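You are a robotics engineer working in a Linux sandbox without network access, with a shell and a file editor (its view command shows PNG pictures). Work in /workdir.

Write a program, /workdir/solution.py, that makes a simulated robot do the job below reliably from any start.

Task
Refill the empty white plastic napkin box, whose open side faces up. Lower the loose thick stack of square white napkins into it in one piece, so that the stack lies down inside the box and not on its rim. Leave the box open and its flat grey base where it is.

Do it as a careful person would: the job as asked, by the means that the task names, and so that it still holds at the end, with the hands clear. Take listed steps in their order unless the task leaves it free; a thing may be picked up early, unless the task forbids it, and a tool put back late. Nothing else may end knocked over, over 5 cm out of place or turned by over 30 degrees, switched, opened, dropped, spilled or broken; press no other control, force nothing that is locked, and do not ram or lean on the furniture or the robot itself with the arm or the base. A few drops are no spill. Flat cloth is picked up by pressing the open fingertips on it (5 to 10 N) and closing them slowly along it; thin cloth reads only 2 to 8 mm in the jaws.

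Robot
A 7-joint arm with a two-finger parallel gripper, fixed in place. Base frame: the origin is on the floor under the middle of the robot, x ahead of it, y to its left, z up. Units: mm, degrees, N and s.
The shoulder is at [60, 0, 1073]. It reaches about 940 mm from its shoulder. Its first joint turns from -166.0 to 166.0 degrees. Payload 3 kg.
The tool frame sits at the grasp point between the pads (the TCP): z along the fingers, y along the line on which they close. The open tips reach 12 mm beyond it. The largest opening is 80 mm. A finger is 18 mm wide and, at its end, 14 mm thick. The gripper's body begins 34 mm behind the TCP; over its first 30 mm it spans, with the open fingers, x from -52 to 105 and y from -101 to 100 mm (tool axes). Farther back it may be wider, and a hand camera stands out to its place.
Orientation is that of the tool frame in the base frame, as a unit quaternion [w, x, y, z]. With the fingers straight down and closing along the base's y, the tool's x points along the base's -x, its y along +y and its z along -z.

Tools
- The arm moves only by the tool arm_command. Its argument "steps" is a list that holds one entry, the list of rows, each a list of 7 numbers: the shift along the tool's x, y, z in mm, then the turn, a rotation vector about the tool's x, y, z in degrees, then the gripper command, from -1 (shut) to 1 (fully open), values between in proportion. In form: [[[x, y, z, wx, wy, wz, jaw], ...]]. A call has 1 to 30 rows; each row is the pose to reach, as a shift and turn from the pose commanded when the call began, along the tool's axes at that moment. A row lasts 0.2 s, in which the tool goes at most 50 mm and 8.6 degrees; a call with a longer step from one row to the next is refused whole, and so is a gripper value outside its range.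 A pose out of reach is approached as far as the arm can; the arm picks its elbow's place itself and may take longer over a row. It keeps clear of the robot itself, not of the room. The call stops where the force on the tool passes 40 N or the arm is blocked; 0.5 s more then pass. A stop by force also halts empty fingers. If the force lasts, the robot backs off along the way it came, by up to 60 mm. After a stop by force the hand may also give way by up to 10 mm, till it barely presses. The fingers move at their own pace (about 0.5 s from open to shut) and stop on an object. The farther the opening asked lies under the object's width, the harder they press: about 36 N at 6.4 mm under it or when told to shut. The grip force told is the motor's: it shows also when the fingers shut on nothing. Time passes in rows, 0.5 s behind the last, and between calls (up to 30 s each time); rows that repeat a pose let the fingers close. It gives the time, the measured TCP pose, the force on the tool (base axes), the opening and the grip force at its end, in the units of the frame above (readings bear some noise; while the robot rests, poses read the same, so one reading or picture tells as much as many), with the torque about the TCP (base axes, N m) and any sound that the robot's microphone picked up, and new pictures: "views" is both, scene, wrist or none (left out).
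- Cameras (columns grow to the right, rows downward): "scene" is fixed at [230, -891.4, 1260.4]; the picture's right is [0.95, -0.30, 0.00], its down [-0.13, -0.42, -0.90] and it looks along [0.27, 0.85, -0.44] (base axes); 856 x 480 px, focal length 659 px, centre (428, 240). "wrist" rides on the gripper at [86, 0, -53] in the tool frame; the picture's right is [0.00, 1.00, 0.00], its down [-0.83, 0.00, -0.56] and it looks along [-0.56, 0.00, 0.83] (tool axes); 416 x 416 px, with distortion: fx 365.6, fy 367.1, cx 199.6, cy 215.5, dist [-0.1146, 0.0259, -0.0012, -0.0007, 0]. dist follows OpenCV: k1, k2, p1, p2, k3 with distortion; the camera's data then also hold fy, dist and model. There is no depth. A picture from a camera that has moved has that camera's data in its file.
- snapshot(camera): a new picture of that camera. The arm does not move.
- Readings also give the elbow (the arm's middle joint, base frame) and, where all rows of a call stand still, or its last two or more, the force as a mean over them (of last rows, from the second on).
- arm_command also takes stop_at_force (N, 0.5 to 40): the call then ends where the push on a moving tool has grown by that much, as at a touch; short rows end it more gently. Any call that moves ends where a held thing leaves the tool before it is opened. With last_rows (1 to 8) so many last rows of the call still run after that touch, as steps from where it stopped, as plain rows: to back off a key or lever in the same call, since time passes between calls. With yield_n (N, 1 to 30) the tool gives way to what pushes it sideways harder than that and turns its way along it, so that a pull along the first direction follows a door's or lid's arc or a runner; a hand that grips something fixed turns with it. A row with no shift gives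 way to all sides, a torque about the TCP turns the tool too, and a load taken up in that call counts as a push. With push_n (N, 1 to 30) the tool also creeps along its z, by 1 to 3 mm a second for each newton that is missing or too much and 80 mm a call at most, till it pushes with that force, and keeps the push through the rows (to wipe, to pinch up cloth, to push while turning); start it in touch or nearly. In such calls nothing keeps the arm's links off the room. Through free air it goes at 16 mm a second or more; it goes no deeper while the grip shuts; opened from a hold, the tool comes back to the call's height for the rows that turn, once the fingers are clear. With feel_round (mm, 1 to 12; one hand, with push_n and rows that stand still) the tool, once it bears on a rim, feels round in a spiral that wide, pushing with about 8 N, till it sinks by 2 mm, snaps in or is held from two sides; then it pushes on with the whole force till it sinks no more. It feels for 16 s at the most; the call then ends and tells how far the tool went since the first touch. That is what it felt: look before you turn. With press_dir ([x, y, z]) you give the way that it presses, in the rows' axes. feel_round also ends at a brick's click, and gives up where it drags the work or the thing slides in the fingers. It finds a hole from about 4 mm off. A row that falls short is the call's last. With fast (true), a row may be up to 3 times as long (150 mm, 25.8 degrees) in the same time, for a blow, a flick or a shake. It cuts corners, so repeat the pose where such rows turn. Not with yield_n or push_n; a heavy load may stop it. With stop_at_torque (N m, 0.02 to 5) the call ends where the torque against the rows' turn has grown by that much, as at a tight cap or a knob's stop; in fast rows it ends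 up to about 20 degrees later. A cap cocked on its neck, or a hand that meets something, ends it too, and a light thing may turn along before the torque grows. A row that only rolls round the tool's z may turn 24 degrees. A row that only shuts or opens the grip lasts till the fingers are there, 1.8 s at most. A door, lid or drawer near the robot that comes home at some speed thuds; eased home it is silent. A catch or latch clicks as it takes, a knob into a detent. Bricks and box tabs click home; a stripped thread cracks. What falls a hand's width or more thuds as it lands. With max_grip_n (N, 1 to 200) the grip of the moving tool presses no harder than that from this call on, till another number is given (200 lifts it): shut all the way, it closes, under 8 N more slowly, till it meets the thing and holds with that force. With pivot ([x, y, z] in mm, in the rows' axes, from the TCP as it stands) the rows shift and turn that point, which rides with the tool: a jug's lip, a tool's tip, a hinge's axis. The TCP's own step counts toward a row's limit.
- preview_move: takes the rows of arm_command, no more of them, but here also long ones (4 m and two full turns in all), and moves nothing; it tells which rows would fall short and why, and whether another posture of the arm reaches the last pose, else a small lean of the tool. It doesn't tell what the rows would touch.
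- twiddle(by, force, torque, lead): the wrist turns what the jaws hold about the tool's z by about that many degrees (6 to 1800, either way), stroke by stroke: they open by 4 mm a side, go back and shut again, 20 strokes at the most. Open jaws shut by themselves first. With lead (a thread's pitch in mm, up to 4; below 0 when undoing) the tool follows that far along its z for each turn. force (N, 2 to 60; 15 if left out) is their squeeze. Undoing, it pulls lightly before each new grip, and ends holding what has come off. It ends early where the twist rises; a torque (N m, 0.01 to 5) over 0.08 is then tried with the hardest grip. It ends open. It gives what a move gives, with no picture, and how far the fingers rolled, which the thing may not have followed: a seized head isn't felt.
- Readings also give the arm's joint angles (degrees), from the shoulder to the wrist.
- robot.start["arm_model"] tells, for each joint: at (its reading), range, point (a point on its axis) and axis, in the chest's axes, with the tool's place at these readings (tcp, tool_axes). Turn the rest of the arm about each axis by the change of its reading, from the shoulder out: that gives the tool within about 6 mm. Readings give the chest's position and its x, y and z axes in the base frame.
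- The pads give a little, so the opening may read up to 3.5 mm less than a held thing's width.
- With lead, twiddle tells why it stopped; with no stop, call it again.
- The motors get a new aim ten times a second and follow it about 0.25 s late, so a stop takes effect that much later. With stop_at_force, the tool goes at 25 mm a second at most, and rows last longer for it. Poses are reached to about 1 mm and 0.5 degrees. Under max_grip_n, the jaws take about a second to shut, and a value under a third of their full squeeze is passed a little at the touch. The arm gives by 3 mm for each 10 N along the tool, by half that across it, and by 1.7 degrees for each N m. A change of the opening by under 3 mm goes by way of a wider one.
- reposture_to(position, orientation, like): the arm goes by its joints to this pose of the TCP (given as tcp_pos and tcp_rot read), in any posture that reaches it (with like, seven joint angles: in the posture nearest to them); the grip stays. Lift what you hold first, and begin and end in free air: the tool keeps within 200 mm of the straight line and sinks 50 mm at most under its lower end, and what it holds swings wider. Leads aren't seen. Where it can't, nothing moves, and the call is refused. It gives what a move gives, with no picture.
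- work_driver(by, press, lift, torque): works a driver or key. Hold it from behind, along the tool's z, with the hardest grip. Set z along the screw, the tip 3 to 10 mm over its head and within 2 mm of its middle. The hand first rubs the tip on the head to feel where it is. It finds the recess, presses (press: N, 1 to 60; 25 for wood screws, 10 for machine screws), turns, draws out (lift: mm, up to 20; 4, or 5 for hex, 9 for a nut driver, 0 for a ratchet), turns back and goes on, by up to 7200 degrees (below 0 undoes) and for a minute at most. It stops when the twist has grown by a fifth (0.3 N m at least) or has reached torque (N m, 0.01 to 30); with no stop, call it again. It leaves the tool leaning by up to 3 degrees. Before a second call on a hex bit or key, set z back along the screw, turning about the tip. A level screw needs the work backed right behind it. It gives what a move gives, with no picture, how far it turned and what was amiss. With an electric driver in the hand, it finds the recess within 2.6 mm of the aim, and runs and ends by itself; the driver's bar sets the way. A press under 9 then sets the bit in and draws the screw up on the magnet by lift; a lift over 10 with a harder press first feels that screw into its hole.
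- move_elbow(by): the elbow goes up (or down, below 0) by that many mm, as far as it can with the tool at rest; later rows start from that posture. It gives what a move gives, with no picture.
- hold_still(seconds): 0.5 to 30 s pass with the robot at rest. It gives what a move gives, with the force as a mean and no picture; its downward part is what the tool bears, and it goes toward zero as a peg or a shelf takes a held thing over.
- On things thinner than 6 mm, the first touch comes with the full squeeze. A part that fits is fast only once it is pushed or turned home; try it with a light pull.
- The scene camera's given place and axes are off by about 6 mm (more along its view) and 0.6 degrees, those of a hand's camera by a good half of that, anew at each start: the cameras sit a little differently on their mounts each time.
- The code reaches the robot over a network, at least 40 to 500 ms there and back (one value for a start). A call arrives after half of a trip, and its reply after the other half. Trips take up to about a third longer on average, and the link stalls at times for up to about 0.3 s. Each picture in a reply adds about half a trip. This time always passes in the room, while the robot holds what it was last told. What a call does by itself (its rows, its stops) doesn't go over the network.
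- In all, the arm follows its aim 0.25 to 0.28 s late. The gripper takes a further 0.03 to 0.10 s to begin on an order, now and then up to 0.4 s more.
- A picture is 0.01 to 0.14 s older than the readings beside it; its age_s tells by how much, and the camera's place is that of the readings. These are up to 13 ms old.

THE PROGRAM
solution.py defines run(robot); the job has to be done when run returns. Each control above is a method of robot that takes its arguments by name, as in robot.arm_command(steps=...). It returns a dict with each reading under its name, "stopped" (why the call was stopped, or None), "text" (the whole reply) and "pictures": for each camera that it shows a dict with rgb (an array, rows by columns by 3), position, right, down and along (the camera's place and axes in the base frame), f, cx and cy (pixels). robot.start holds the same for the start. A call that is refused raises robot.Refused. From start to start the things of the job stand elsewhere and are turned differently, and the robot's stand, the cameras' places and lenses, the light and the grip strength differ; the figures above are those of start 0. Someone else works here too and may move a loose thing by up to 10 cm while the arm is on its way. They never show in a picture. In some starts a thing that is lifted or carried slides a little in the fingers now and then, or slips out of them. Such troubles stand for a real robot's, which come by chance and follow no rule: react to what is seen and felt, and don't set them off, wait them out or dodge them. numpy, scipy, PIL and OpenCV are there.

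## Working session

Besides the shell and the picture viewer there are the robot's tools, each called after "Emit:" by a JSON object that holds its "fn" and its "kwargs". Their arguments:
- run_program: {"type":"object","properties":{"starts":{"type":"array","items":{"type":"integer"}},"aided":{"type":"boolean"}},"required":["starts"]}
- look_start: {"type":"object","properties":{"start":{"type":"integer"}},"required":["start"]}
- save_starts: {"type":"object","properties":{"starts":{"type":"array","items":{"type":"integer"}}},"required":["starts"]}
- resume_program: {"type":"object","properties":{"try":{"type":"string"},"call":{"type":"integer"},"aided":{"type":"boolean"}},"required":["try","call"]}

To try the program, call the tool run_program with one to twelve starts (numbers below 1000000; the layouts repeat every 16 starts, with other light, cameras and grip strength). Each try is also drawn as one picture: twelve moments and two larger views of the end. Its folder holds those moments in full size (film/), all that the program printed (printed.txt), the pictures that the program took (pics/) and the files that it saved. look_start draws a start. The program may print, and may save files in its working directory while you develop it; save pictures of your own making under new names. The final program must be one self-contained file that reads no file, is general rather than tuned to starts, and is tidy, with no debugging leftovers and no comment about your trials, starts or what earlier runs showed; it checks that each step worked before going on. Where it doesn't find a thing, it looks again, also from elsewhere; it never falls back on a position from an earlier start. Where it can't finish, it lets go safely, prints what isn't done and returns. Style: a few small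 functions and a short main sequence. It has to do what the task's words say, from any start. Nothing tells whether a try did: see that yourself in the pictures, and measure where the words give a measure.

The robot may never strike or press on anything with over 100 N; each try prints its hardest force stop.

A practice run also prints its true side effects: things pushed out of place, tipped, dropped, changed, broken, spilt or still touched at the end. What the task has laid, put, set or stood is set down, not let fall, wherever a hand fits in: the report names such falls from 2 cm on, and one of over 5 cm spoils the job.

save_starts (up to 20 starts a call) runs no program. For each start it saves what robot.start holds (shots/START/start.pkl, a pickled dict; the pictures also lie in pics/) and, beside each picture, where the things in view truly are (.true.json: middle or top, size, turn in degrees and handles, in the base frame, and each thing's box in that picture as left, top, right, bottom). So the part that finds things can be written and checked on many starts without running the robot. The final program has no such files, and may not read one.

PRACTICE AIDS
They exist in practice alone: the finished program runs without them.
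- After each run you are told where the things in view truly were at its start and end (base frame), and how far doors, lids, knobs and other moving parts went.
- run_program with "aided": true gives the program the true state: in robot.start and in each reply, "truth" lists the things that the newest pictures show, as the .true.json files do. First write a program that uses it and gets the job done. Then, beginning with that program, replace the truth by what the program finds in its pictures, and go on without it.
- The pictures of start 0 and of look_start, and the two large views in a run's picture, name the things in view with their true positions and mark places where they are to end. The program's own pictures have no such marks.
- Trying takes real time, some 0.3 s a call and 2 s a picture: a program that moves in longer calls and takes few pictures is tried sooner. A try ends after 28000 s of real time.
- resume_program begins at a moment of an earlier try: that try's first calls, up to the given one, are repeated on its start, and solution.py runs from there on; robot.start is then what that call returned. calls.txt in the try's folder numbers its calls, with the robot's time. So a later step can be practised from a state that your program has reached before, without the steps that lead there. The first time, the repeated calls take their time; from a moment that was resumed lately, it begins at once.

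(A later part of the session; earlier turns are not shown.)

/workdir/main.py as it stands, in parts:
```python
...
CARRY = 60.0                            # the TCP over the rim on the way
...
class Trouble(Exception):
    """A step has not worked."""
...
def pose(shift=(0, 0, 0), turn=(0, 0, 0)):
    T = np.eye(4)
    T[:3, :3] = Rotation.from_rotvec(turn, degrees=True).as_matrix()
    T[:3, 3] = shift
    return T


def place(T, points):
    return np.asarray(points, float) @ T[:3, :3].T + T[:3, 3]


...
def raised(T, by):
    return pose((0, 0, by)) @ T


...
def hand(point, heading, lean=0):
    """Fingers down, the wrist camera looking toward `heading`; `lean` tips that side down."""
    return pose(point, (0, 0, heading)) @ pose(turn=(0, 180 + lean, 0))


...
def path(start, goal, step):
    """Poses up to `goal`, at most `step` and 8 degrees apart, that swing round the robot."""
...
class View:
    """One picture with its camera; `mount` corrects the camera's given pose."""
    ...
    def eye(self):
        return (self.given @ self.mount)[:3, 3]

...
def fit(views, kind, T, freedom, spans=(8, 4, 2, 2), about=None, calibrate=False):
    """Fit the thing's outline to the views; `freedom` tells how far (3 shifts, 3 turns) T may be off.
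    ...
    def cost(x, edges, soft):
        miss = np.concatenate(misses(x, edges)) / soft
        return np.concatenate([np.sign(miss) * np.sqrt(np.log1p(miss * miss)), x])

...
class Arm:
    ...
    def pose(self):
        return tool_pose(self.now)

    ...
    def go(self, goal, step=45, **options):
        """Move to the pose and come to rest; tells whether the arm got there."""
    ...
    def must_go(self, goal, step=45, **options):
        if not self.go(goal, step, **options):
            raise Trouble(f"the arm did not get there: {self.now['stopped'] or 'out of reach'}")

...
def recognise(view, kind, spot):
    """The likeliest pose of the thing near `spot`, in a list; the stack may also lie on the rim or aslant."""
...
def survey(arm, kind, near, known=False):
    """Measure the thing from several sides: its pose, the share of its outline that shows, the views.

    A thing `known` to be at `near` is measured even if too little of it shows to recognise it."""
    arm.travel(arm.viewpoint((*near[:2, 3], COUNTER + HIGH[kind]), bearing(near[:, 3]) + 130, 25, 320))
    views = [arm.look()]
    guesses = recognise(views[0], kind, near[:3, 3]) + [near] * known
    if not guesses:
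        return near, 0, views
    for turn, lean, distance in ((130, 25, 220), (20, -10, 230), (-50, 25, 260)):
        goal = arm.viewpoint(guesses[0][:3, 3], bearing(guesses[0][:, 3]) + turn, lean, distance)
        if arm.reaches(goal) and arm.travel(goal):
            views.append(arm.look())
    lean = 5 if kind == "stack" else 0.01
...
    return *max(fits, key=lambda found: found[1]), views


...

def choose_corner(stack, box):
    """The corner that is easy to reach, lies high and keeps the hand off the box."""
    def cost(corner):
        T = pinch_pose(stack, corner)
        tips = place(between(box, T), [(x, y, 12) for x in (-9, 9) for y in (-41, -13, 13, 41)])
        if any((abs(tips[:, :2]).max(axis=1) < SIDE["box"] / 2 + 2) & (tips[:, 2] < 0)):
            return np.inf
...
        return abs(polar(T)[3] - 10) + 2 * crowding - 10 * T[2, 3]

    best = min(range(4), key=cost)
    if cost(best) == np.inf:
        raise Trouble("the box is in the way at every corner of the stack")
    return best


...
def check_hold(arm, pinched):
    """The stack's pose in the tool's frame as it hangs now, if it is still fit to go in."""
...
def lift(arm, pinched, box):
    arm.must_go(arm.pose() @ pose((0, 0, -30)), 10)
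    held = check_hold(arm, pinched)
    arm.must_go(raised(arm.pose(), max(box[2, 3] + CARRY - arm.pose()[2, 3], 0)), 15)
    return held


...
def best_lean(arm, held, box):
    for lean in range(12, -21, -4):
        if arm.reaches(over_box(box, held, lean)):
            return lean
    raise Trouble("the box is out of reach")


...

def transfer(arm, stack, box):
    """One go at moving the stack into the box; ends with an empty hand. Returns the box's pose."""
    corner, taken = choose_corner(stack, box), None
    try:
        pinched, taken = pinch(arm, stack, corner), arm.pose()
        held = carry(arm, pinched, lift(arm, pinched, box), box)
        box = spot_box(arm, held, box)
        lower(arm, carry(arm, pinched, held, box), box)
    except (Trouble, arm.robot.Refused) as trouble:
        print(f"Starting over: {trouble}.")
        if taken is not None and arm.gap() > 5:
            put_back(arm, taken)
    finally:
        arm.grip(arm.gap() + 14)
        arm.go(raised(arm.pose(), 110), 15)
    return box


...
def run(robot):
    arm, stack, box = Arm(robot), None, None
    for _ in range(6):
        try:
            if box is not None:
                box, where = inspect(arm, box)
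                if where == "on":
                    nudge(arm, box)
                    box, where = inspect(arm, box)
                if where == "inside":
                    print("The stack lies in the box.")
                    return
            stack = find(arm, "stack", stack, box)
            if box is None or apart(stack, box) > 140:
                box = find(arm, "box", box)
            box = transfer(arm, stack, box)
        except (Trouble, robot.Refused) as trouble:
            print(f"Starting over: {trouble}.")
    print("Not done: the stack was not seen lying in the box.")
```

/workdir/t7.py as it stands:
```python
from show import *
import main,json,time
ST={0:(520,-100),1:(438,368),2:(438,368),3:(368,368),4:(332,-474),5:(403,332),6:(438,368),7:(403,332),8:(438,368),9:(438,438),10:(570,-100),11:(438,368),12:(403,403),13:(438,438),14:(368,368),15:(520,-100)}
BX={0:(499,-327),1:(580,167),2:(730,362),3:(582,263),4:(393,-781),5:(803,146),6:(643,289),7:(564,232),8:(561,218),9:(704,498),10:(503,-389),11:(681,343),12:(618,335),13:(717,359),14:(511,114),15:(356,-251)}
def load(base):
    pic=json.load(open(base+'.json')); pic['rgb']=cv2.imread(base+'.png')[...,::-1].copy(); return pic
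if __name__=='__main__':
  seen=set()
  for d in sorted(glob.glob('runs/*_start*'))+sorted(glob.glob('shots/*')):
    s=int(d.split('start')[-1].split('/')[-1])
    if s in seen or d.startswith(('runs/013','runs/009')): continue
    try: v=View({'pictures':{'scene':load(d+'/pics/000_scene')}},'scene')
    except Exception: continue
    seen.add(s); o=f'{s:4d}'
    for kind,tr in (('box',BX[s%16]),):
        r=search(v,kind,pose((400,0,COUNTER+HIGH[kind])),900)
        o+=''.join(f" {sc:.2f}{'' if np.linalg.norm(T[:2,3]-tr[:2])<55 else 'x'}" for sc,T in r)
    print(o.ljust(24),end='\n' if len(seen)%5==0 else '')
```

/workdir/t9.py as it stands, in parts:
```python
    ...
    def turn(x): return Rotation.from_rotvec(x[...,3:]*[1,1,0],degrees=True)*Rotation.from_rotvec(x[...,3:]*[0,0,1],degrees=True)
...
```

View /tmp/m.png

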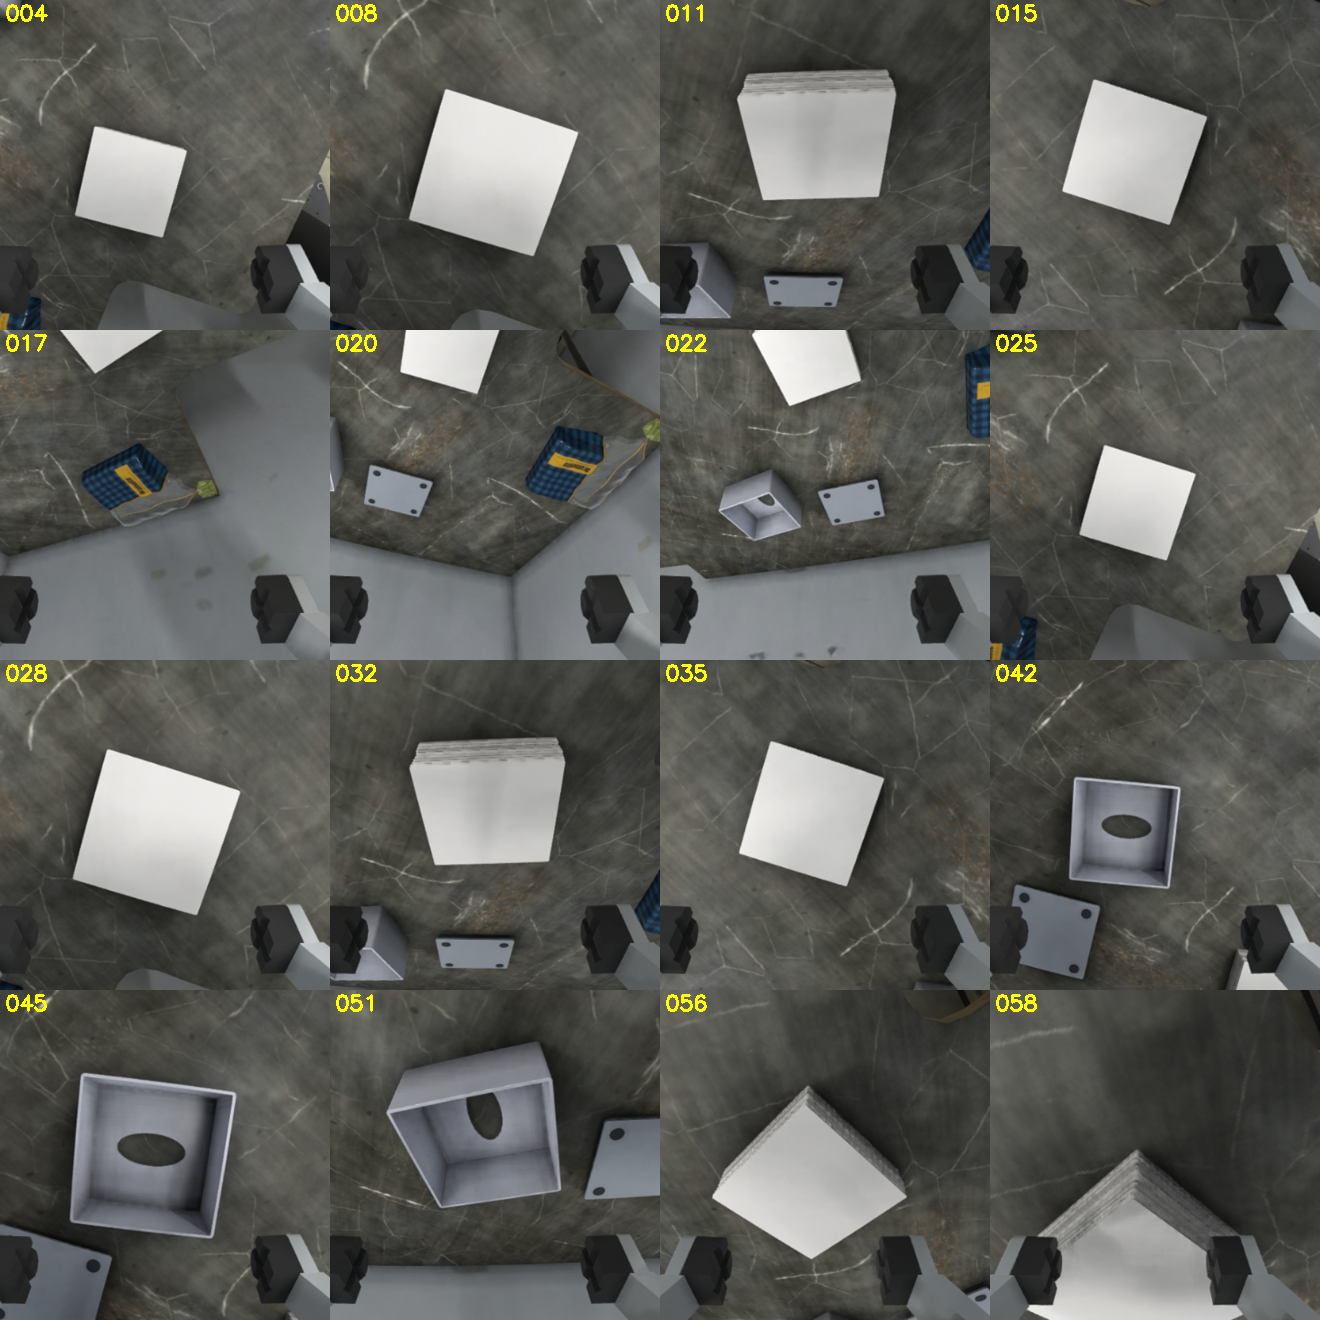

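```bash
cd /workdir && cat > t16.py <<'E'
from show import *
from t7 import ST,BX
from multiprocessing import Pool
def first(d):
    L=pickle.load(open(d+'/log.pkl','rb')); rs=[]
    for e in L:
        if e[0]=='call':
            if e[1] in('arm_command','start'): now=e[3]
            if e[1]=='snapshot' and 'survey' in e[4]: rs.append({**now,'pictures':e[3]['pictures']})
        elif e[1]=='fit': last=e
        elif e[1]=='survey':
            if e[2][0]=='stack' and len(rs)>1 and np.linalg.norm(last[3][0][:2,3]-ST[int(d.split('start')[-1])%16])<10: return rs,last[2][1]
            rs=[]
VAR={'base':dict(spans=(8,4,2,2)),'wide':dict(spans=(14,8,4,2,2)),'wide2':dict(spans=(12,8,6,4,2,2)),'rep':dict(spans=(8,8,4,2,2))}
def job(d):
    s=int(d.split('start')[-1]); rs,T0=first(d); rng=np.random.default_rng(s); out=[]
    for k in range(3):
        m=np.eye(4) if k==0 else pose(rng.normal(0,2.5,3),rng.normal(0,.35,3))
        vs=[View(r,'wrist',m) for r in rs]; T1=T0 if k==0 else recognise(vs[0],'stack',T0[:3,3])[0]
        row=[]
        for name,kw in VAR.items():
            for v in vs: v.mount=m
            T,sh=fit(vs,'stack',T1,(20,20,15,5,5,5),calibrate=True,**kw)
            row+=[np.linalg.norm(T[:3,3]-[*ST[s%16],784.5]),sh]
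        out.append((d[5:],k,row))
    return out
if __name__=='__main__':
    ds={}
    for d in sorted(glob.glob('runs/01[5679]_start*')+glob.glob('runs/02[012]_start*')): ds[int(d.split('start')[-1])]=d
    with Pool(2) as p: R=sum(p.map(job,list(ds.values())),[])
    np.set_printoptions(precision=2)
    A=np.array([r[2] for r in R]); print(len(A),list(VAR))
    for r in R:
        a=np.array(r[2])
        if a[::2].max()>3 or a[1::2].min()<.9: print(r[0],r[1],a)
    print('median',np.median(A,0))
E
time OMP_NUM_THREADS=1 python3 t16.py
```

```text
162 ['base', 'wide', 'wide2', 'rep']
015_start101 1 [10.19  0.04  0.88  1.    9.95  0.04 10.69  0.03]
015_start104 2 [11.41  0.03  0.9   1.    0.9   1.    8.63  0.03]
015_start106 1 [15.12  0.46  0.97  0.99  0.97  0.99  0.95  0.99]
015_start107 1 [ 9.21  0.04 11.65  0.47  0.93  0.97  9.22  0.04]
015_start108 1 [10.54  0.01  0.85  1.    0.85  1.   10.51  0.03]
016_start1000 2 [13.79  0.44  0.85  1.    0.86  1.    1.19  1.  ]
017_start38 1 [13.11  0.03  1.15  1.    1.13  1.   13.31  0.01]
017_start41 2 [12.13  0.53  1.6   1.    1.6   1.    1.6   1.  ]
017_start44 1 [15.68  0.42  0.92  1.    0.93  1.   15.28  0.4 ]
022_start13 1 [22.92  0.36  1.73  1.   13.54  0.44 14.13  0.42]
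022_start3 1 [21.56  0.49  0.42  1.    0.3   1.    0.5   1.  ]
022_start3 2 [ 8.71  0.04  0.36  1.    0.47  1.   12.01  0.33]
022_start4 1 [12.36  0.62  0.13  0.97  0.15  0.97  0.14  0.97]
022_start20 0 [12.    0.68  0.26  0.97  0.25  0.97  0.26  0.97]
022_start20 2 [ 8.22  0.03  0.27  0.97 12.04  0.68  8.3   0.03]
median [0.98 1.   0.93 1.   0.92 1.   0.96 1.  ]
real	1m8.598s
user	2m8.088s
sys	0m3.292s
```

```bash
cd /workdir && python3 - <<'E'
s=open('main.py').read()
def rep(a,b):
    global s
    assert s.count(a)==1,(s.count(a),a); s=s.replace(a,b)
rep('''    lean = 5 if kind == "stack" else 0.01
    fits = [fit(views, kind, T, (20, 20, 15, lean, lean, 5), calibrate=not known) for T in guesses]
''','''    lean, spans = (5, (14, 8, 4, 2, 2)) if kind == "stack" else (0.01, (8, 4, 2, 2))
    fits = [fit(views, kind, T, (20, 20, 15, lean, lean, 5), spans, calibrate=not known) for T in guesses]
''')
rep('''def choose_corner(stack, box):
    """The corner that is easy to reach, lies high and keeps the hand off the box."""''','''def choose_corner(stack, box, rank):
    """The corner that is easy to reach, lies high and keeps the hand off the box; rank 1 is the next best."""''')
rep('''    best = min(range(4), key=cost)
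    if cost(best) == np.inf:
        raise Trouble("the box is in the way at every corner of the stack")
    return best
''','''    chosen = sorted(range(4), key=cost)[rank]
    if cost(chosen) == np.inf:
        raise Trouble("the box is in the way of the fingers")
    return chosen
''')
rep('''def transfer(arm, stack, box):''','''def transfer(arm, stack, corner, box):''')
rep('''    corner, taken = choose_corner(stack, box), None
''','''    taken = None
''')
rep('''    for _ in range(6):
        try:
            if box is not None:''','''    for rank in (0, 0, 1, 0, 1, 0):
        try:
            if box is not None:''')
rep('''box = transfer(arm, stack, box)''','''box = transfer(arm, stack, choose_corner(stack, box, rank), box)''')
open('main.py','w').write(s)
E
sed -n '1,25p;280,640p' main.py; awk 'length>120{print FILENAME": "FNR": "length}' main.py; python3 -m pyflakes main.py 2>&1 | head
```

```text
"""Lay the stack of napkins into the open napkin box.

The stack is wider than the jaws, so it is pinched across one corner, carried level and lowered
until the fingertips are just over the rim. A slack grip then lets it sink to the box's floor.
Lengths are in mm and angles in degrees. Poses are 4 x 4; that of a thing is that of its top.
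"""
from itertools import chain

import cv2
import numpy as np
from scipy.ndimage import map_coordinates, uniform_filter1d
from scipy.optimize import least_squares
from scipy.spatial.transform import Rotation

COUNTER = 750.0                         # rough height to search at; true heights are measured
SIDE = {"stack": 104.3, "box": 113.5}   # of the stack, and of the middle line of the box's rim
HIGH = {"stack": 34.0, "box": 60.0}
SQUARE = np.array([[1, 1, 0], [-1, 1, 0], [-1, -1, 0], [1, -1, 0]]) / 2
SHOULDER = np.array([60.0, 0.0])
NEAREST = 350.0                         # with the hand nearer to it, the elbow swings out behind
PINCH_OUT, PINCH_DOWN = 61.0, 5.3       # the TCP from the middle of the stack's top
GOOD_GAP = (20.0, 33.0)                 # opening of the jaws on a well pinched corner
CARRY = 60.0                            # the TCP over the rim on the way
SURE = 0.75                             # share of an outline that has to match for a thing to be found

    for span in spans:
        edges = [edge_points(view, kind, moved(x), span) for view in views]
        x = least_squares(cost, x, args=(edges, span / 2.5), max_nfev=30).x
    return moved(x), min((abs(miss) < 2).sum() / max(len(miss), 12) for miss in misses(x, edges))


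# ---------------------------------------------------------------- moving

class Arm:
    """The robot with its newest reading."""

    def __init__(self, robot):
        self.robot, self.now, self.jaw = robot, robot.start, 1.0
        self.home = self.pose()
        self.camera = between(self.home, camera_pose(robot.start["pictures"]["wrist"]))
        self.mount = np.eye(4)

    def pose(self):
        return tool_pose(self.now)

    def gap(self):
        return self.now["finger_gap"]

    def rows(self, start, poses):
        steps = [between(start, T) for T in poses]
        return [[[*map(float, T[:3, 3]), *map(float, Rotation.from_matrix(T[:3, :3]).as_rotvec(degrees=True)), self.jaw]
                 for T in steps]]

    def reaches(self, goal):
        return "every row is in reach" in self.robot.preview_move(steps=self.rows(self.pose(), [goal]))["text"]

    def go(self, goal, step=45, **options):
        """Move to the pose and come to rest; tells whether the arm got there."""
        start = self.pose()
        poses = path(start, goal, step) + [goal]
        for part in (poses[i:i + 20] for i in range(0, len(poses), 20)):
            self.now = self.robot.arm_command(steps=self.rows(start, part), **options)
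            start = part[-1]
            if self.now["stopped"] or np.linalg.norm(between(start, self.pose())[:3, 3]) > 6:
                return False
        return True

    def must_go(self, goal, step=45, **options):
        if not self.go(goal, step, **options):
            raise Trouble(f"the arm did not get there: {self.now['stopped'] or 'out of reach'}")

    def settle(self, goal, step, **options):
        """Go there and then make good what the arm has missed."""
        for _ in range(4):
            self.must_go(goal, step, **options)
            if np.linalg.norm(between(goal, self.pose())[:3, 3]) < 1:
                break

    def travel(self, goal):
        """Go a long way; the wrist turns with the arm drawn in, where it has reach to spare."""
        for T in (self.pose(), goal) if abs(polar(goal) - polar(self.pose()))[3] > 20 else ():
            if polar(T)[0] > 700:
                self.go(within(T, 0, 700))
        return self.go(goal)

    def grip(self, opening, force=24):
        self.jaw = float(min(opening / 40 - 1, 1))
        self.now = self.robot.arm_command(steps=[[[0, 0, 0, 0, 0, 0, self.jaw]] * 2], max_grip_n=force)

    def look(self):
        return View({**self.now, "pictures": self.robot.snapshot(camera="wrist")["pictures"]}, "wrist", self.mount)

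    def viewpoint(self, target, heading, lean, distance):
        """The tool pose from which the wrist camera has `target` in the middle of its picture."""
        return within(hand(target, heading, lean) @ pose(-place(self.camera, (0, 0, distance))), NEAREST)


# ---------------------------------------------------------------- finding

def recognise(view, kind, spot):
    """The likeliest pose of the thing near `spot`, in a list; the stack may also lie on the rim or aslant."""
    level = pose((*spot[:2], COUNTER + HIGH[kind]))
    askew = [raised(level, HIGH["box"])] + [raised(level, 35) @ pose(turn=(angle * np.cos(a), angle * np.sin(a), 0))
                                            for angle in (15, 30) for a in np.arange(8) * np.pi / 4]
    for planes in ([level], askew if kind == "stack" else []):
        hits = [hit for plane in planes for hit in search(view, kind, plane, 130) if hit[0] > 0.6]
        if hits:
            return [max(hits, key=lambda hit: hit[0])[1]]
    return []


def survey(arm, kind, near, known=False):
    """Measure the thing from several sides: its pose, the share of its outline that shows, the views.

    A thing `known` to be at `near` is measured even if too little of it shows to recognise it."""
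    arm.travel(arm.viewpoint((*near[:2, 3], COUNTER + HIGH[kind]), bearing(near[:, 3]) + 130, 25, 320))
    views = [arm.look()]
    guesses = recognise(views[0], kind, near[:3, 3]) + [near] * known
    if not guesses:
        return near, 0, views
    for turn, lean, distance in ((130, 25, 220), (20, -10, 230), (-50, 25, 260)):
        goal = arm.viewpoint(guesses[0][:3, 3], bearing(guesses[0][:, 3]) + turn, lean, distance)
        if arm.reaches(goal) and arm.travel(goal):
            views.append(arm.look())
    lean, spans = (5, (14, 8, 4, 2, 2)) if kind == "stack" else (0.01, (8, 4, 2, 2))
    fits = [fit(views, kind, T, (20, 20, 15, lean, lean, 5), spans, calibrate=not known) for T in guesses]
    return *max(fits, key=lambda found: found[1]), views


def sightings(arm, kind):
    """Poses where the like of the thing shows: to the scene camera, then to the wrist camera all round."""
    level = COUNTER + HIGH[kind]
    arm.travel(arm.home)
    view = View(arm.robot.snapshot(camera="scene"), "scene")
    yield from (T for _, T in search(view, kind, pose((400, 0, level)), 900))
    lookout = within(arm.home, 480)[:3, 3]
    for heading in bearing(lookout) + np.array([80, 40, 0, -40, -80]):
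        arm.travel(hand(lookout, heading, -15))
        ahead = pose((*lookout[:2], level), (0, 0, heading)) @ pose((300, 0, 0))
        yield from (T for score, T in search(arm.look(), kind, ahead, 400) if score > 0.65)


def find(arm, kind, *likely):
    """The thing's pose, from a survey of the `likely` poses or of wherever it is sighted."""
    for near in chain((T for T in likely if T is not None), sightings(arm, kind)):
        T, share, views = survey(arm, kind, near)
        if share > SURE:
            arm.mount = views[0].mount
            return T
    raise Trouble(f"the {kind} is not in sight")


def inspect(arm, box):
    """The box's pose now, and whether the stack lies "inside" it, "on" its rim or "elsewhere"."""
    seen, rim_share, views = survey(arm, "box", box, known=True)
    if rim_share < 0.2:
        return box, "on"
    for view in views:
        view.hide(place(seen, SQUARE * (SIDE["box"] - 5)), outside=True)
    lying = raised(seen, HIGH["stack"] + 2 - HIGH["box"])
    for play in SQUARE * 5:
        stack, share = fit(views, "stack", lying @ pose(play), (2, 2, 4, 0.01, 0.01, 2), spans=(3, 2, 2))
        if share > 0.55 and abs(stack[2, 3] - lying[2, 3]) < 6:
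            return seen, "inside"
    return seen, "on" if rim_share < 0.9 else "elsewhere"


# ---------------------------------------------------------------- the job

def pinch_pose(stack, corner):
    return stack @ hand((0, 0, -PINCH_DOWN), 45 + 90 * corner) @ pose((PINCH_OUT, 0, 0))


def choose_corner(stack, box, rank):
    """The corner that is easy to reach, lies high and keeps the hand off the box; rank 1 is the next best."""
    def cost(corner):
        T = pinch_pose(stack, corner)
        tips = place(between(box, T), [(x, y, 12) for x in (-9, 9) for y in (-41, -13, 13, 41)])
        if any((abs(tips[:, :2]).max(axis=1) < SIDE["box"] / 2 + 2) & (tips[:, 2] < 0)):
            return np.inf
        crowding = max(215 - apart(T @ pose((26, 0, 0)), box), 0)
        return abs(polar(T)[3] - 10) + 2 * crowding - 10 * T[2, 3]

    chosen = sorted(range(4), key=cost)[rank]
    if cost(chosen) == np.inf:
        raise Trouble("the box is in the way of the fingers")
    return chosen


def pinch(arm, stack, corner):
    """Take the stack by a corner; returns the stack's pose in the tool's frame."""
    arm.grip(54)
    for height in (110, 30):
        arm.must_go(pinch_pose(stack, corner) @ pose((0, 0, -height)))
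        seen, share = fit([arm.look()], "stack", stack, (3, 3, 0.3, 0.1, 0.1, 2), spans=(6, 3, 2))
        if share < 0.5:
            raise Trouble("the stack is no longer where it was")
        if height > 100:
            stack = seen
    arm.settle(pinch_pose(stack, corner), 5, stop_at_force=5)
    arm.grip(0, force=7)        # a soft first touch centres the corner instead of squeezing it out
    arm.grip(0)
    if not GOOD_GAP[0] < arm.gap() < GOOD_GAP[1]:
        raise Trouble("the corner is not well pinched")
    return pose((-1, 0, 0), (0, 4, 0)) @ between(pinch_pose(stack, corner), stack)


def check_hold(arm, pinched):
    """The stack's pose in the tool's frame as it hangs now, if it is still fit to go in."""
    def contrast(T):
        seen = edge_points(view, "stack", T, 1.5)[3]
        return np.minimum(seen, 0.3).sum() / max(len(seen), 12)

    view, tool = arm.look(), arm.pose()
    likeliest = max((tool @ pose(turn=(0, sag, 0)) @ pinched for sag in range(-3, 60, 3)), key=contrast)
    stack, share = fit([view], "stack", likeliest, (1.5, 0.7, 1, 1, 4, 4), spans=(6, 3, 2, 2), about=tool)
    held = between(tool, stack)
    if not GOOD_GAP[0] < arm.gap() < GOOD_GAP[1] or tilt(held) > 13 or share < 0.4:
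        raise Trouble("the stack has slipped in the fingers")
    return held


def lift(arm, pinched, box):
    arm.must_go(arm.pose() @ pose((0, 0, -30)), 10)
    held = check_hold(arm, pinched)
    arm.must_go(raised(arm.pose(), max(box[2, 3] + CARRY - arm.pose()[2, 3], 0)), 15)
    return held


def over_box(box, held, lean):
    """The tool pose that centres the held stack in the box, the fingertips just over the rim."""
    T = hand((0, 0, 0), yaw(box) - 45, lean)
    T = pose(turn=(0, 0, (yaw(box) - yaw(T @ held) + 45) % 90 - 45)) @ T
    middle = place(T @ held, (0, 0, -HIGH["stack"] / 2))
    tips = place(T, [(-9, 0, 12), (9, 0, 12)])[:, 2].min()
    return pose(box[:3, 3] - [*middle[:2], tips - 2]) @ T


def best_lean(arm, held, box):
    for lean in range(12, -21, -4):
        if arm.reaches(over_box(box, held, lean)):
            return lean
    raise Trouble("the box is out of reach")


def carry(arm, pinched, held, box):
    """Bring the stack over the box, watching it on the way; returns its pose in the tool's frame."""
    goal = raised(over_box(box, held, min(best_lean(arm, held, box), 0)), CARRY - 14)
    for T in path(arm.pose(), goal, 20)[::-7][::-1]:
        arm.must_go(T, 21)
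        held = check_hold(arm, pinched)
    return held


def spot_box(arm, held, box):
    """The box's pose as seen past the held stack; if it has been moved, it is sought from higher up."""
    view = arm.look()
    view.hide(corners(arm.pose() @ held))
    seen, share = fit([view], "box", box, (4, 4, 0.3, 0.01, 0.01, 3), spans=(6, 3, 2, 2))
    if share > 0.6:
        return seen
    arm.must_go(within(raised(arm.pose(), 130), NEAREST + 30), 20)
    view = arm.look()
    view.hide(corners(arm.pose() @ held))
    for _, T in search(view, "box", pose(box[:3, 3]), 130):
        seen, share = fit([view], "box", T, (9, 9, 0.3, 0.01, 0.01, 4))
        if share > 0.7:
            return seen
    raise Trouble("the box is no longer where it was")


def lower(arm, held, box):
    """Let the stack into the box, far corner first, and ease it down onto the floor."""
    lean = best_lean(arm, held, box)
    upright = over_box(box, held, min(lean, 0))
    arm.settle(raised(upright, 30), 10)
    arm.go(raised(upright, 9), 3, stop_at_force=4)
    arm.go(over_box(box, held, lean), 1.5, stop_at_force=4)
    for force in (12, 6):
        arm.grip(0, force)


def put_back(arm, taken):
    """Lay the stack down where it was taken; coming in aslant lays it flat even if it hangs."""
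    arm.go(raised(arm.pose(), 60), 20)
    arm.go(raised(taken @ pose((-65, 0, 0)), 130), 20)
    arm.go(raised(taken, 2), 5, stop_at_force=10)


def transfer(arm, stack, corner, box):
    """One go at moving the stack into the box; ends with an empty hand. Returns the box's pose."""
    taken = None
    try:
        pinched, taken = pinch(arm, stack, corner), arm.pose()
        held = carry(arm, pinched, lift(arm, pinched, box), box)
        box = spot_box(arm, held, box)
        lower(arm, carry(arm, pinched, held, box), box)
    except (Trouble, arm.robot.Refused) as trouble:
        print(f"Starting over: {trouble}.")
        if taken is not None and arm.gap() > 5:
            put_back(arm, taken)
    finally:
        arm.grip(arm.gap() + 14)
        arm.go(raised(arm.pose(), 110), 15)
    return box


def nudge(arm, box):
    """Ease a stack that has caught on the rim inward with the fingertips, from each side in turn."""
    stack, share, _ = survey(arm, "stack", box)
    if share > SURE and apart(box, stack @ pose((0, 0, -HIGH["stack"] / 2))) > 20:
        return      # it juts out too far for that, and has to be picked up again
    arm.grip(50)
    for side in range(4):
        wall = box @ pose(turn=(0, 0, 90 * side))
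        heading = bearing(box[:, 3]) + (yaw(wall) - bearing(box[:, 3]) + 80) % 180 - 80
        for lean in (0, -10, -20):
            clear, start, end = (hand(place(wall, at), heading, lean) for at in ((70, 0, 90), (85, 0, 42), (55, 0, 16)))
            if arm.reaches(start) and arm.travel(clear):
                if arm.go(start, 5, stop_at_force=3):
                    arm.go(end, 3, stop_at_force=6)
                arm.go(clear, 15)
                break


def run(robot):
    arm, stack, box = Arm(robot), None, None
    for rank in (0, 0, 1, 0, 1, 0):
        try:
            if box is not None:
                box, where = inspect(arm, box)
                if where == "on":
                    nudge(arm, box)
                    box, where = inspect(arm, box)
                if where == "inside":
                    print("The stack lies in the box.")
                    return
            stack = find(arm, "stack", stack, box)
            if box is None or apart(stack, box) > 140:
                box = find(arm, "box", box)
            box = transfer(arm, stack, choose_corner(stack, box, rank), box)
        except (Trouble, robot.Refused) as trouble:
            print(f"Starting over: {trouble}.")
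    print("Not done: the stack was not seen lying in the box.")
python3.13: No module named pyflakes
```

```bash
cd /workdir && python3 - <<'E'
s=open('main.py').read()
def rep(a,b):
    global s
    assert s.count(a)==1,(s.count(a),a); s=s.replace(a,b)
rep('''until the fingertips are just over the rim. A slack grip then lets it sink to the box's floor.
''','''until the fingertips are just over the rim. A slack grip then lets it sink to the box's floor.
If it is not seen lying there, it is nudged off the rim, or sought and picked up again.
''')
rep('''# with the hand nearer to it, the elbow swings out behind''','''# with the hand nearer to the shoulder, the elbow swings out behind''')
rep('''        return [[[*map(float, T[:3, 3]), *map(float, Rotation.from_matrix(T[:3, :3]).as_rotvec(degrees=True)), self.jaw]
                 for T in steps]]
''','''        turns = [Rotation.from_matrix(T[:3, :3]).as_rotvec(degrees=True) for T in steps]
        return [[[*T[:3, 3].tolist(), *turn.tolist(), self.jaw] for T, turn in zip(steps, turns)]]
''')
rep('''    def grip(self, opening, force=24):''','''    def over(self, height):
        """The present pose, at another height."""
        return raised(self.pose(), height - self.pose()[2, 3])

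    def grip(self, opening, force=24):''')
rep('''    """Take the stack by a corner; returns the stack's pose in the tool's frame."""''','''    """Take the stack by a corner; returns its likely pose in the tool's frame, sagging a little."""''')
rep('''def lift(arm, pinched, box):
    arm.must_go(arm.pose() @ pose((0, 0, -30)), 10)
    held = check_hold(arm, pinched)
    arm.must_go(raised(arm.pose(), max(box[2, 3] + CARRY - arm.pose()[2, 3], 0)), 15)
''','''def lift(arm, pinched, box):
    """Try the hold just off the counter, then rise over the rim; returns the stack's pose in the tool's frame."""
    arm.must_go(arm.pose() @ pose((0, 0, -30)), 10)
    held = check_hold(arm, pinched)
    arm.must_go(arm.over(max(box[2, 3] + CARRY, arm.pose()[2, 3])), 15)
''')
rep('''def best_lean(arm, held, box):
''','''def best_lean(arm, held, box):
    """The steepest dip of the stack's far corner with which the arm still reaches the box."""
''')
rep('''    for T in path(arm.pose(), goal, 20)[::-7][::-1]:''','''    for T in reversed(path(arm.pose(), goal, 20)[::-7]):''')
rep('''    arm.go(raised(arm.pose(), 60), 20)
    arm.go(raised(taken @ pose((-65, 0, 0)), 130), 20)
    arm.go(raised(taken, 2), 5, stop_at_force=10)
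''','''    arm.go(arm.over(taken[2, 3] + 150), 20)
    arm.go(raised(taken @ pose((-65, 0, 0)), 130), 20)
    if not arm.go(raised(taken, 2), 5, stop_at_force=10):
        arm.go(arm.over(taken[2, 3] + 2), 5, stop_at_force=4)
''')
rep('''            clear, start, end = (hand(place(wall, at), heading, lean) for at in ((70, 0, 90), (85, 0, 42), (55, 0, 16)))
''','''            clear, start, end = (hand(place(wall, (out, 0, up)), heading, lean)
                                 for out, up in ((70, 90), (85, 42), (55, 16)))
''')
open('main.py','w').write(s)
E
cp main.py solution.py; python3 -c "import solution"; wc -l solution.py; awk 'length>120{print FNR": "length}' solution.py
```

```text
607 solution.py
```

Emit:
{"fn": "run_program", "kwargs": {"starts": [200,201,202,203,204,205,206,207,208,209,210,211]}}

```text
start 200: the program ran to its end; ended at 102 s after 72 calls; force stops 0; side effects: none; picture: runs/023_start200/film.png
truly, at the start (base frame, mm): napkin stack middle [438.0, 368.0, 767.0]; napkin box top [561.0, 218.0, 753.0], turned 34.0 degrees; napkin box middle [561.0, 218.0, 780.0], turned 34.0 degrees
truly, at the end (base frame, mm): napkin stack middle [559.0, 221.0, 769.0]; napkin box top [561.0, 220.0, 753.0], turned 34.0 degrees; napkin box middle [561.0, 220.0, 780.0], turned 34.0 degrees
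The stack lies in the box.

start 201: the program ran to its end; ended at 85 s after 71 calls; force stops 0; side effects: none; picture: runs/023_start201/film.png
truly, at the start (base frame, mm): napkin stack middle [438.0, 439.0, 767.0]
truly, at the end (base frame, mm): napkin stack middle [705.0, 497.0, 769.0]; napkin box top [705.0, 498.0, 753.0], turned -142.0 degrees; napkin box middle [705.0, 498.0, 780.0], turned -142.0 degrees; napkin box base middle [666.0, 667.0, 757.0], turned -43.0 degrees
The stack lies in the box.

start 202: the program ran to its end; ended at 110 s after 68 calls; force stops 0; side effects: none; picture: runs/023_start202/film.png
truly, at the start (base frame, mm): napkin stack middle [570.0, -100.0, 767.0]; napkin wrapper middle [688.0, 188.0, 769.0]
truly, at the end (base frame, mm): napkin stack middle [501.0, -386.0, 769.0]; napkin box top [503.0, -388.0, 753.0], turned 83.0 degrees; napkin box middle [503.0, -388.0, 780.0], turned 83.0 degrees
The stack lies in the box.

start 203: the program ran to its end; ended at 98 s after 72 calls; force stops 0; side effects: none; picture: runs/023_start203/film.png
truly, at the start (base frame, mm): napkin stack middle [438.0, 368.0, 767.0]
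truly, at the end (base frame, mm): napkin stack middle [684.0, 342.0, 769.0]; napkin box top [684.0, 345.0, 753.0], turned 29.0 degrees; napkin box middle [684.0, 345.0, 780.0], turned 29.0 degrees; napkin box base middle [666.0, 596.0, 757.0], turned -43.0 degrees
The stack lies in the box.

start 204: the program ran to its end; ended at 106 s after 70 calls; force stops 0; side effects: none; picture: runs/023_start204/film.png
truly, at the start (base frame, mm): napkin stack middle [403.0, 403.0, 767.0]; napkin box top [618.0, 335.0, 753.0], turned -147.0 degrees; napkin box middle [618.0, 335.0, 780.0], turned -147.0 degrees
truly, at the end (base frame, mm): napkin stack middle [616.0, 337.0, 769.0]; napkin box top [618.0, 336.0, 753.0], turned -147.0 degrees; napkin box middle [618.0, 336.0, 780.0], turned -147.0 degrees; napkin box base middle [631.0, 631.0, 757.0], turned -43.0 degrees
The stack lies in the box.

start 205: the program ran to its end; ended at 96 s after 71 calls; force stops 0; side effects: none; picture: runs/023_start205/film.png
truly, at the start (base frame, mm): napkin stack middle [438.0, 439.0, 767.0]
truly, at the end (base frame, mm): napkin stack middle [715.0, 359.0, 769.0]; napkin box top [717.0, 360.0, 753.0], turned -56.0 degrees; napkin box middle [717.0, 360.0, 780.0], turned -56.0 degrees; napkin box base middle [666.0, 667.0, 757.0], turned -43.0 degrees
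The stack lies in the box.

start 206: the program ran to its end; ended at 321 s after 194 calls; force stops 0; side effects: none; picture: runs/023_start206/film.png
truly, at the start (base frame, mm): napkin stack middle [368.0, 368.0, 767.0]; napkin wrapper middle [247.0, 655.0, 769.0]
truly, at the end (base frame, mm): napkin stack middle [513.0, 113.0, 769.0]; napkin box top [513.0, 113.0, 753.0], turned 49.0 degrees; napkin box middle [513.0, 113.0, 780.0], turned 49.0 degrees
Starting over: the box is not in sight.
Starting over: the box is not in sight.
Starting over: the box is not in sight.
The stack lies in the box.

start 207: the program ran to its end; ended at 88 s after 69 calls; force stops 0; side effects: none; picture: runs/023_start207/film.png
truly, at the start (base frame, mm): napkin stack middle [520.0, -100.0, 767.0]; napkin box top [356.0, -251.0, 753.0], turned -84.0 degrees; napkin box middle [356.0, -251.0, 780.0], turned -84.0 degrees
truly, at the end (base frame, mm): napkin stack middle [353.0, -249.0, 769.0]; napkin box top [356.0, -251.0, 753.0], turned -84.0 degrees; napkin box middle [356.0, -251.0, 780.0], turned -84.0 degrees
The stack lies in the box.

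start 208: the program ran to its end; ended at 78 s after 66 calls; force stops 0; side effects: none; picture: runs/023_start208/film.png
truly, at the start (base frame, mm): napkin stack middle [520.0, -100.0, 767.0]; napkin box top [499.0, -327.0, 753.0], turned -65.0 degrees; napkin box middle [499.0, -327.0, 780.0], turned -65.0 degrees
truly, at the end (base frame, mm): napkin stack middle [495.0, -325.0, 769.0]; napkin box top [498.0, -326.0, 753.0], turned -65.0 degrees; napkin box middle [498.0, -326.0, 780.0], turned -65.0 degrees
The stack lies in the box.

start 209: the program ran to its end; ended at 96 s after 68 calls; force stops 0; side effects: none; picture: runs/023_start209/film.png
truly, at the start (base frame, mm): napkin stack middle [438.0, 368.0, 767.0]; napkin box top [580.0, 167.0, 753.0], turned -98.0 degrees; napkin wrapper middle [318.0, 655.0, 769.0]
truly, at the end (base frame, mm): napkin stack middle [577.0, 164.0, 769.0]; napkin box top [579.0, 166.0, 753.0], turned -98.0 degrees; napkin box middle [579.0, 166.0, 780.0], turned -98.0 degrees
The stack lies in the box.

start 210: the program ran to its end; ended at 103 s after 73 calls; force stops 0; side effects: none; picture: runs/023_start210/film.png
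truly, at the start (base frame, mm): napkin stack middle [438.0, 368.0, 767.0]; napkin wrapper middle [318.0, 655.0, 769.0]
truly, at the end (base frame, mm): napkin stack middle [730.0, 361.0, 769.0]; napkin box top [731.0, 361.0, 753.0], turned -143.0 degrees; napkin box middle [731.0, 361.0, 780.0], turned -143.0 degrees; napkin box base middle [666.0, 596.0, 757.0], turned -43.0 degrees
The stack lies in the box.

start 211: the program ran to its end; ended at 87 s after 69 calls; force stops 0; side effects: none; picture: runs/023_start211/film.png
truly, at the start (base frame, mm): napkin stack middle [368.0, 368.0, 767.0]
truly, at the end (base frame, mm): napkin stack middle [580.0, 262.0, 769.0]; napkin box top [582.0, 263.0, 753.0], turned 55.0 degrees; napkin box middle [582.0, 263.0, 780.0], turned 55.0 degrees; napkin box base middle [596.0, 596.0, 757.0], turned -43.0 degrees
The stack lies in the box.
```

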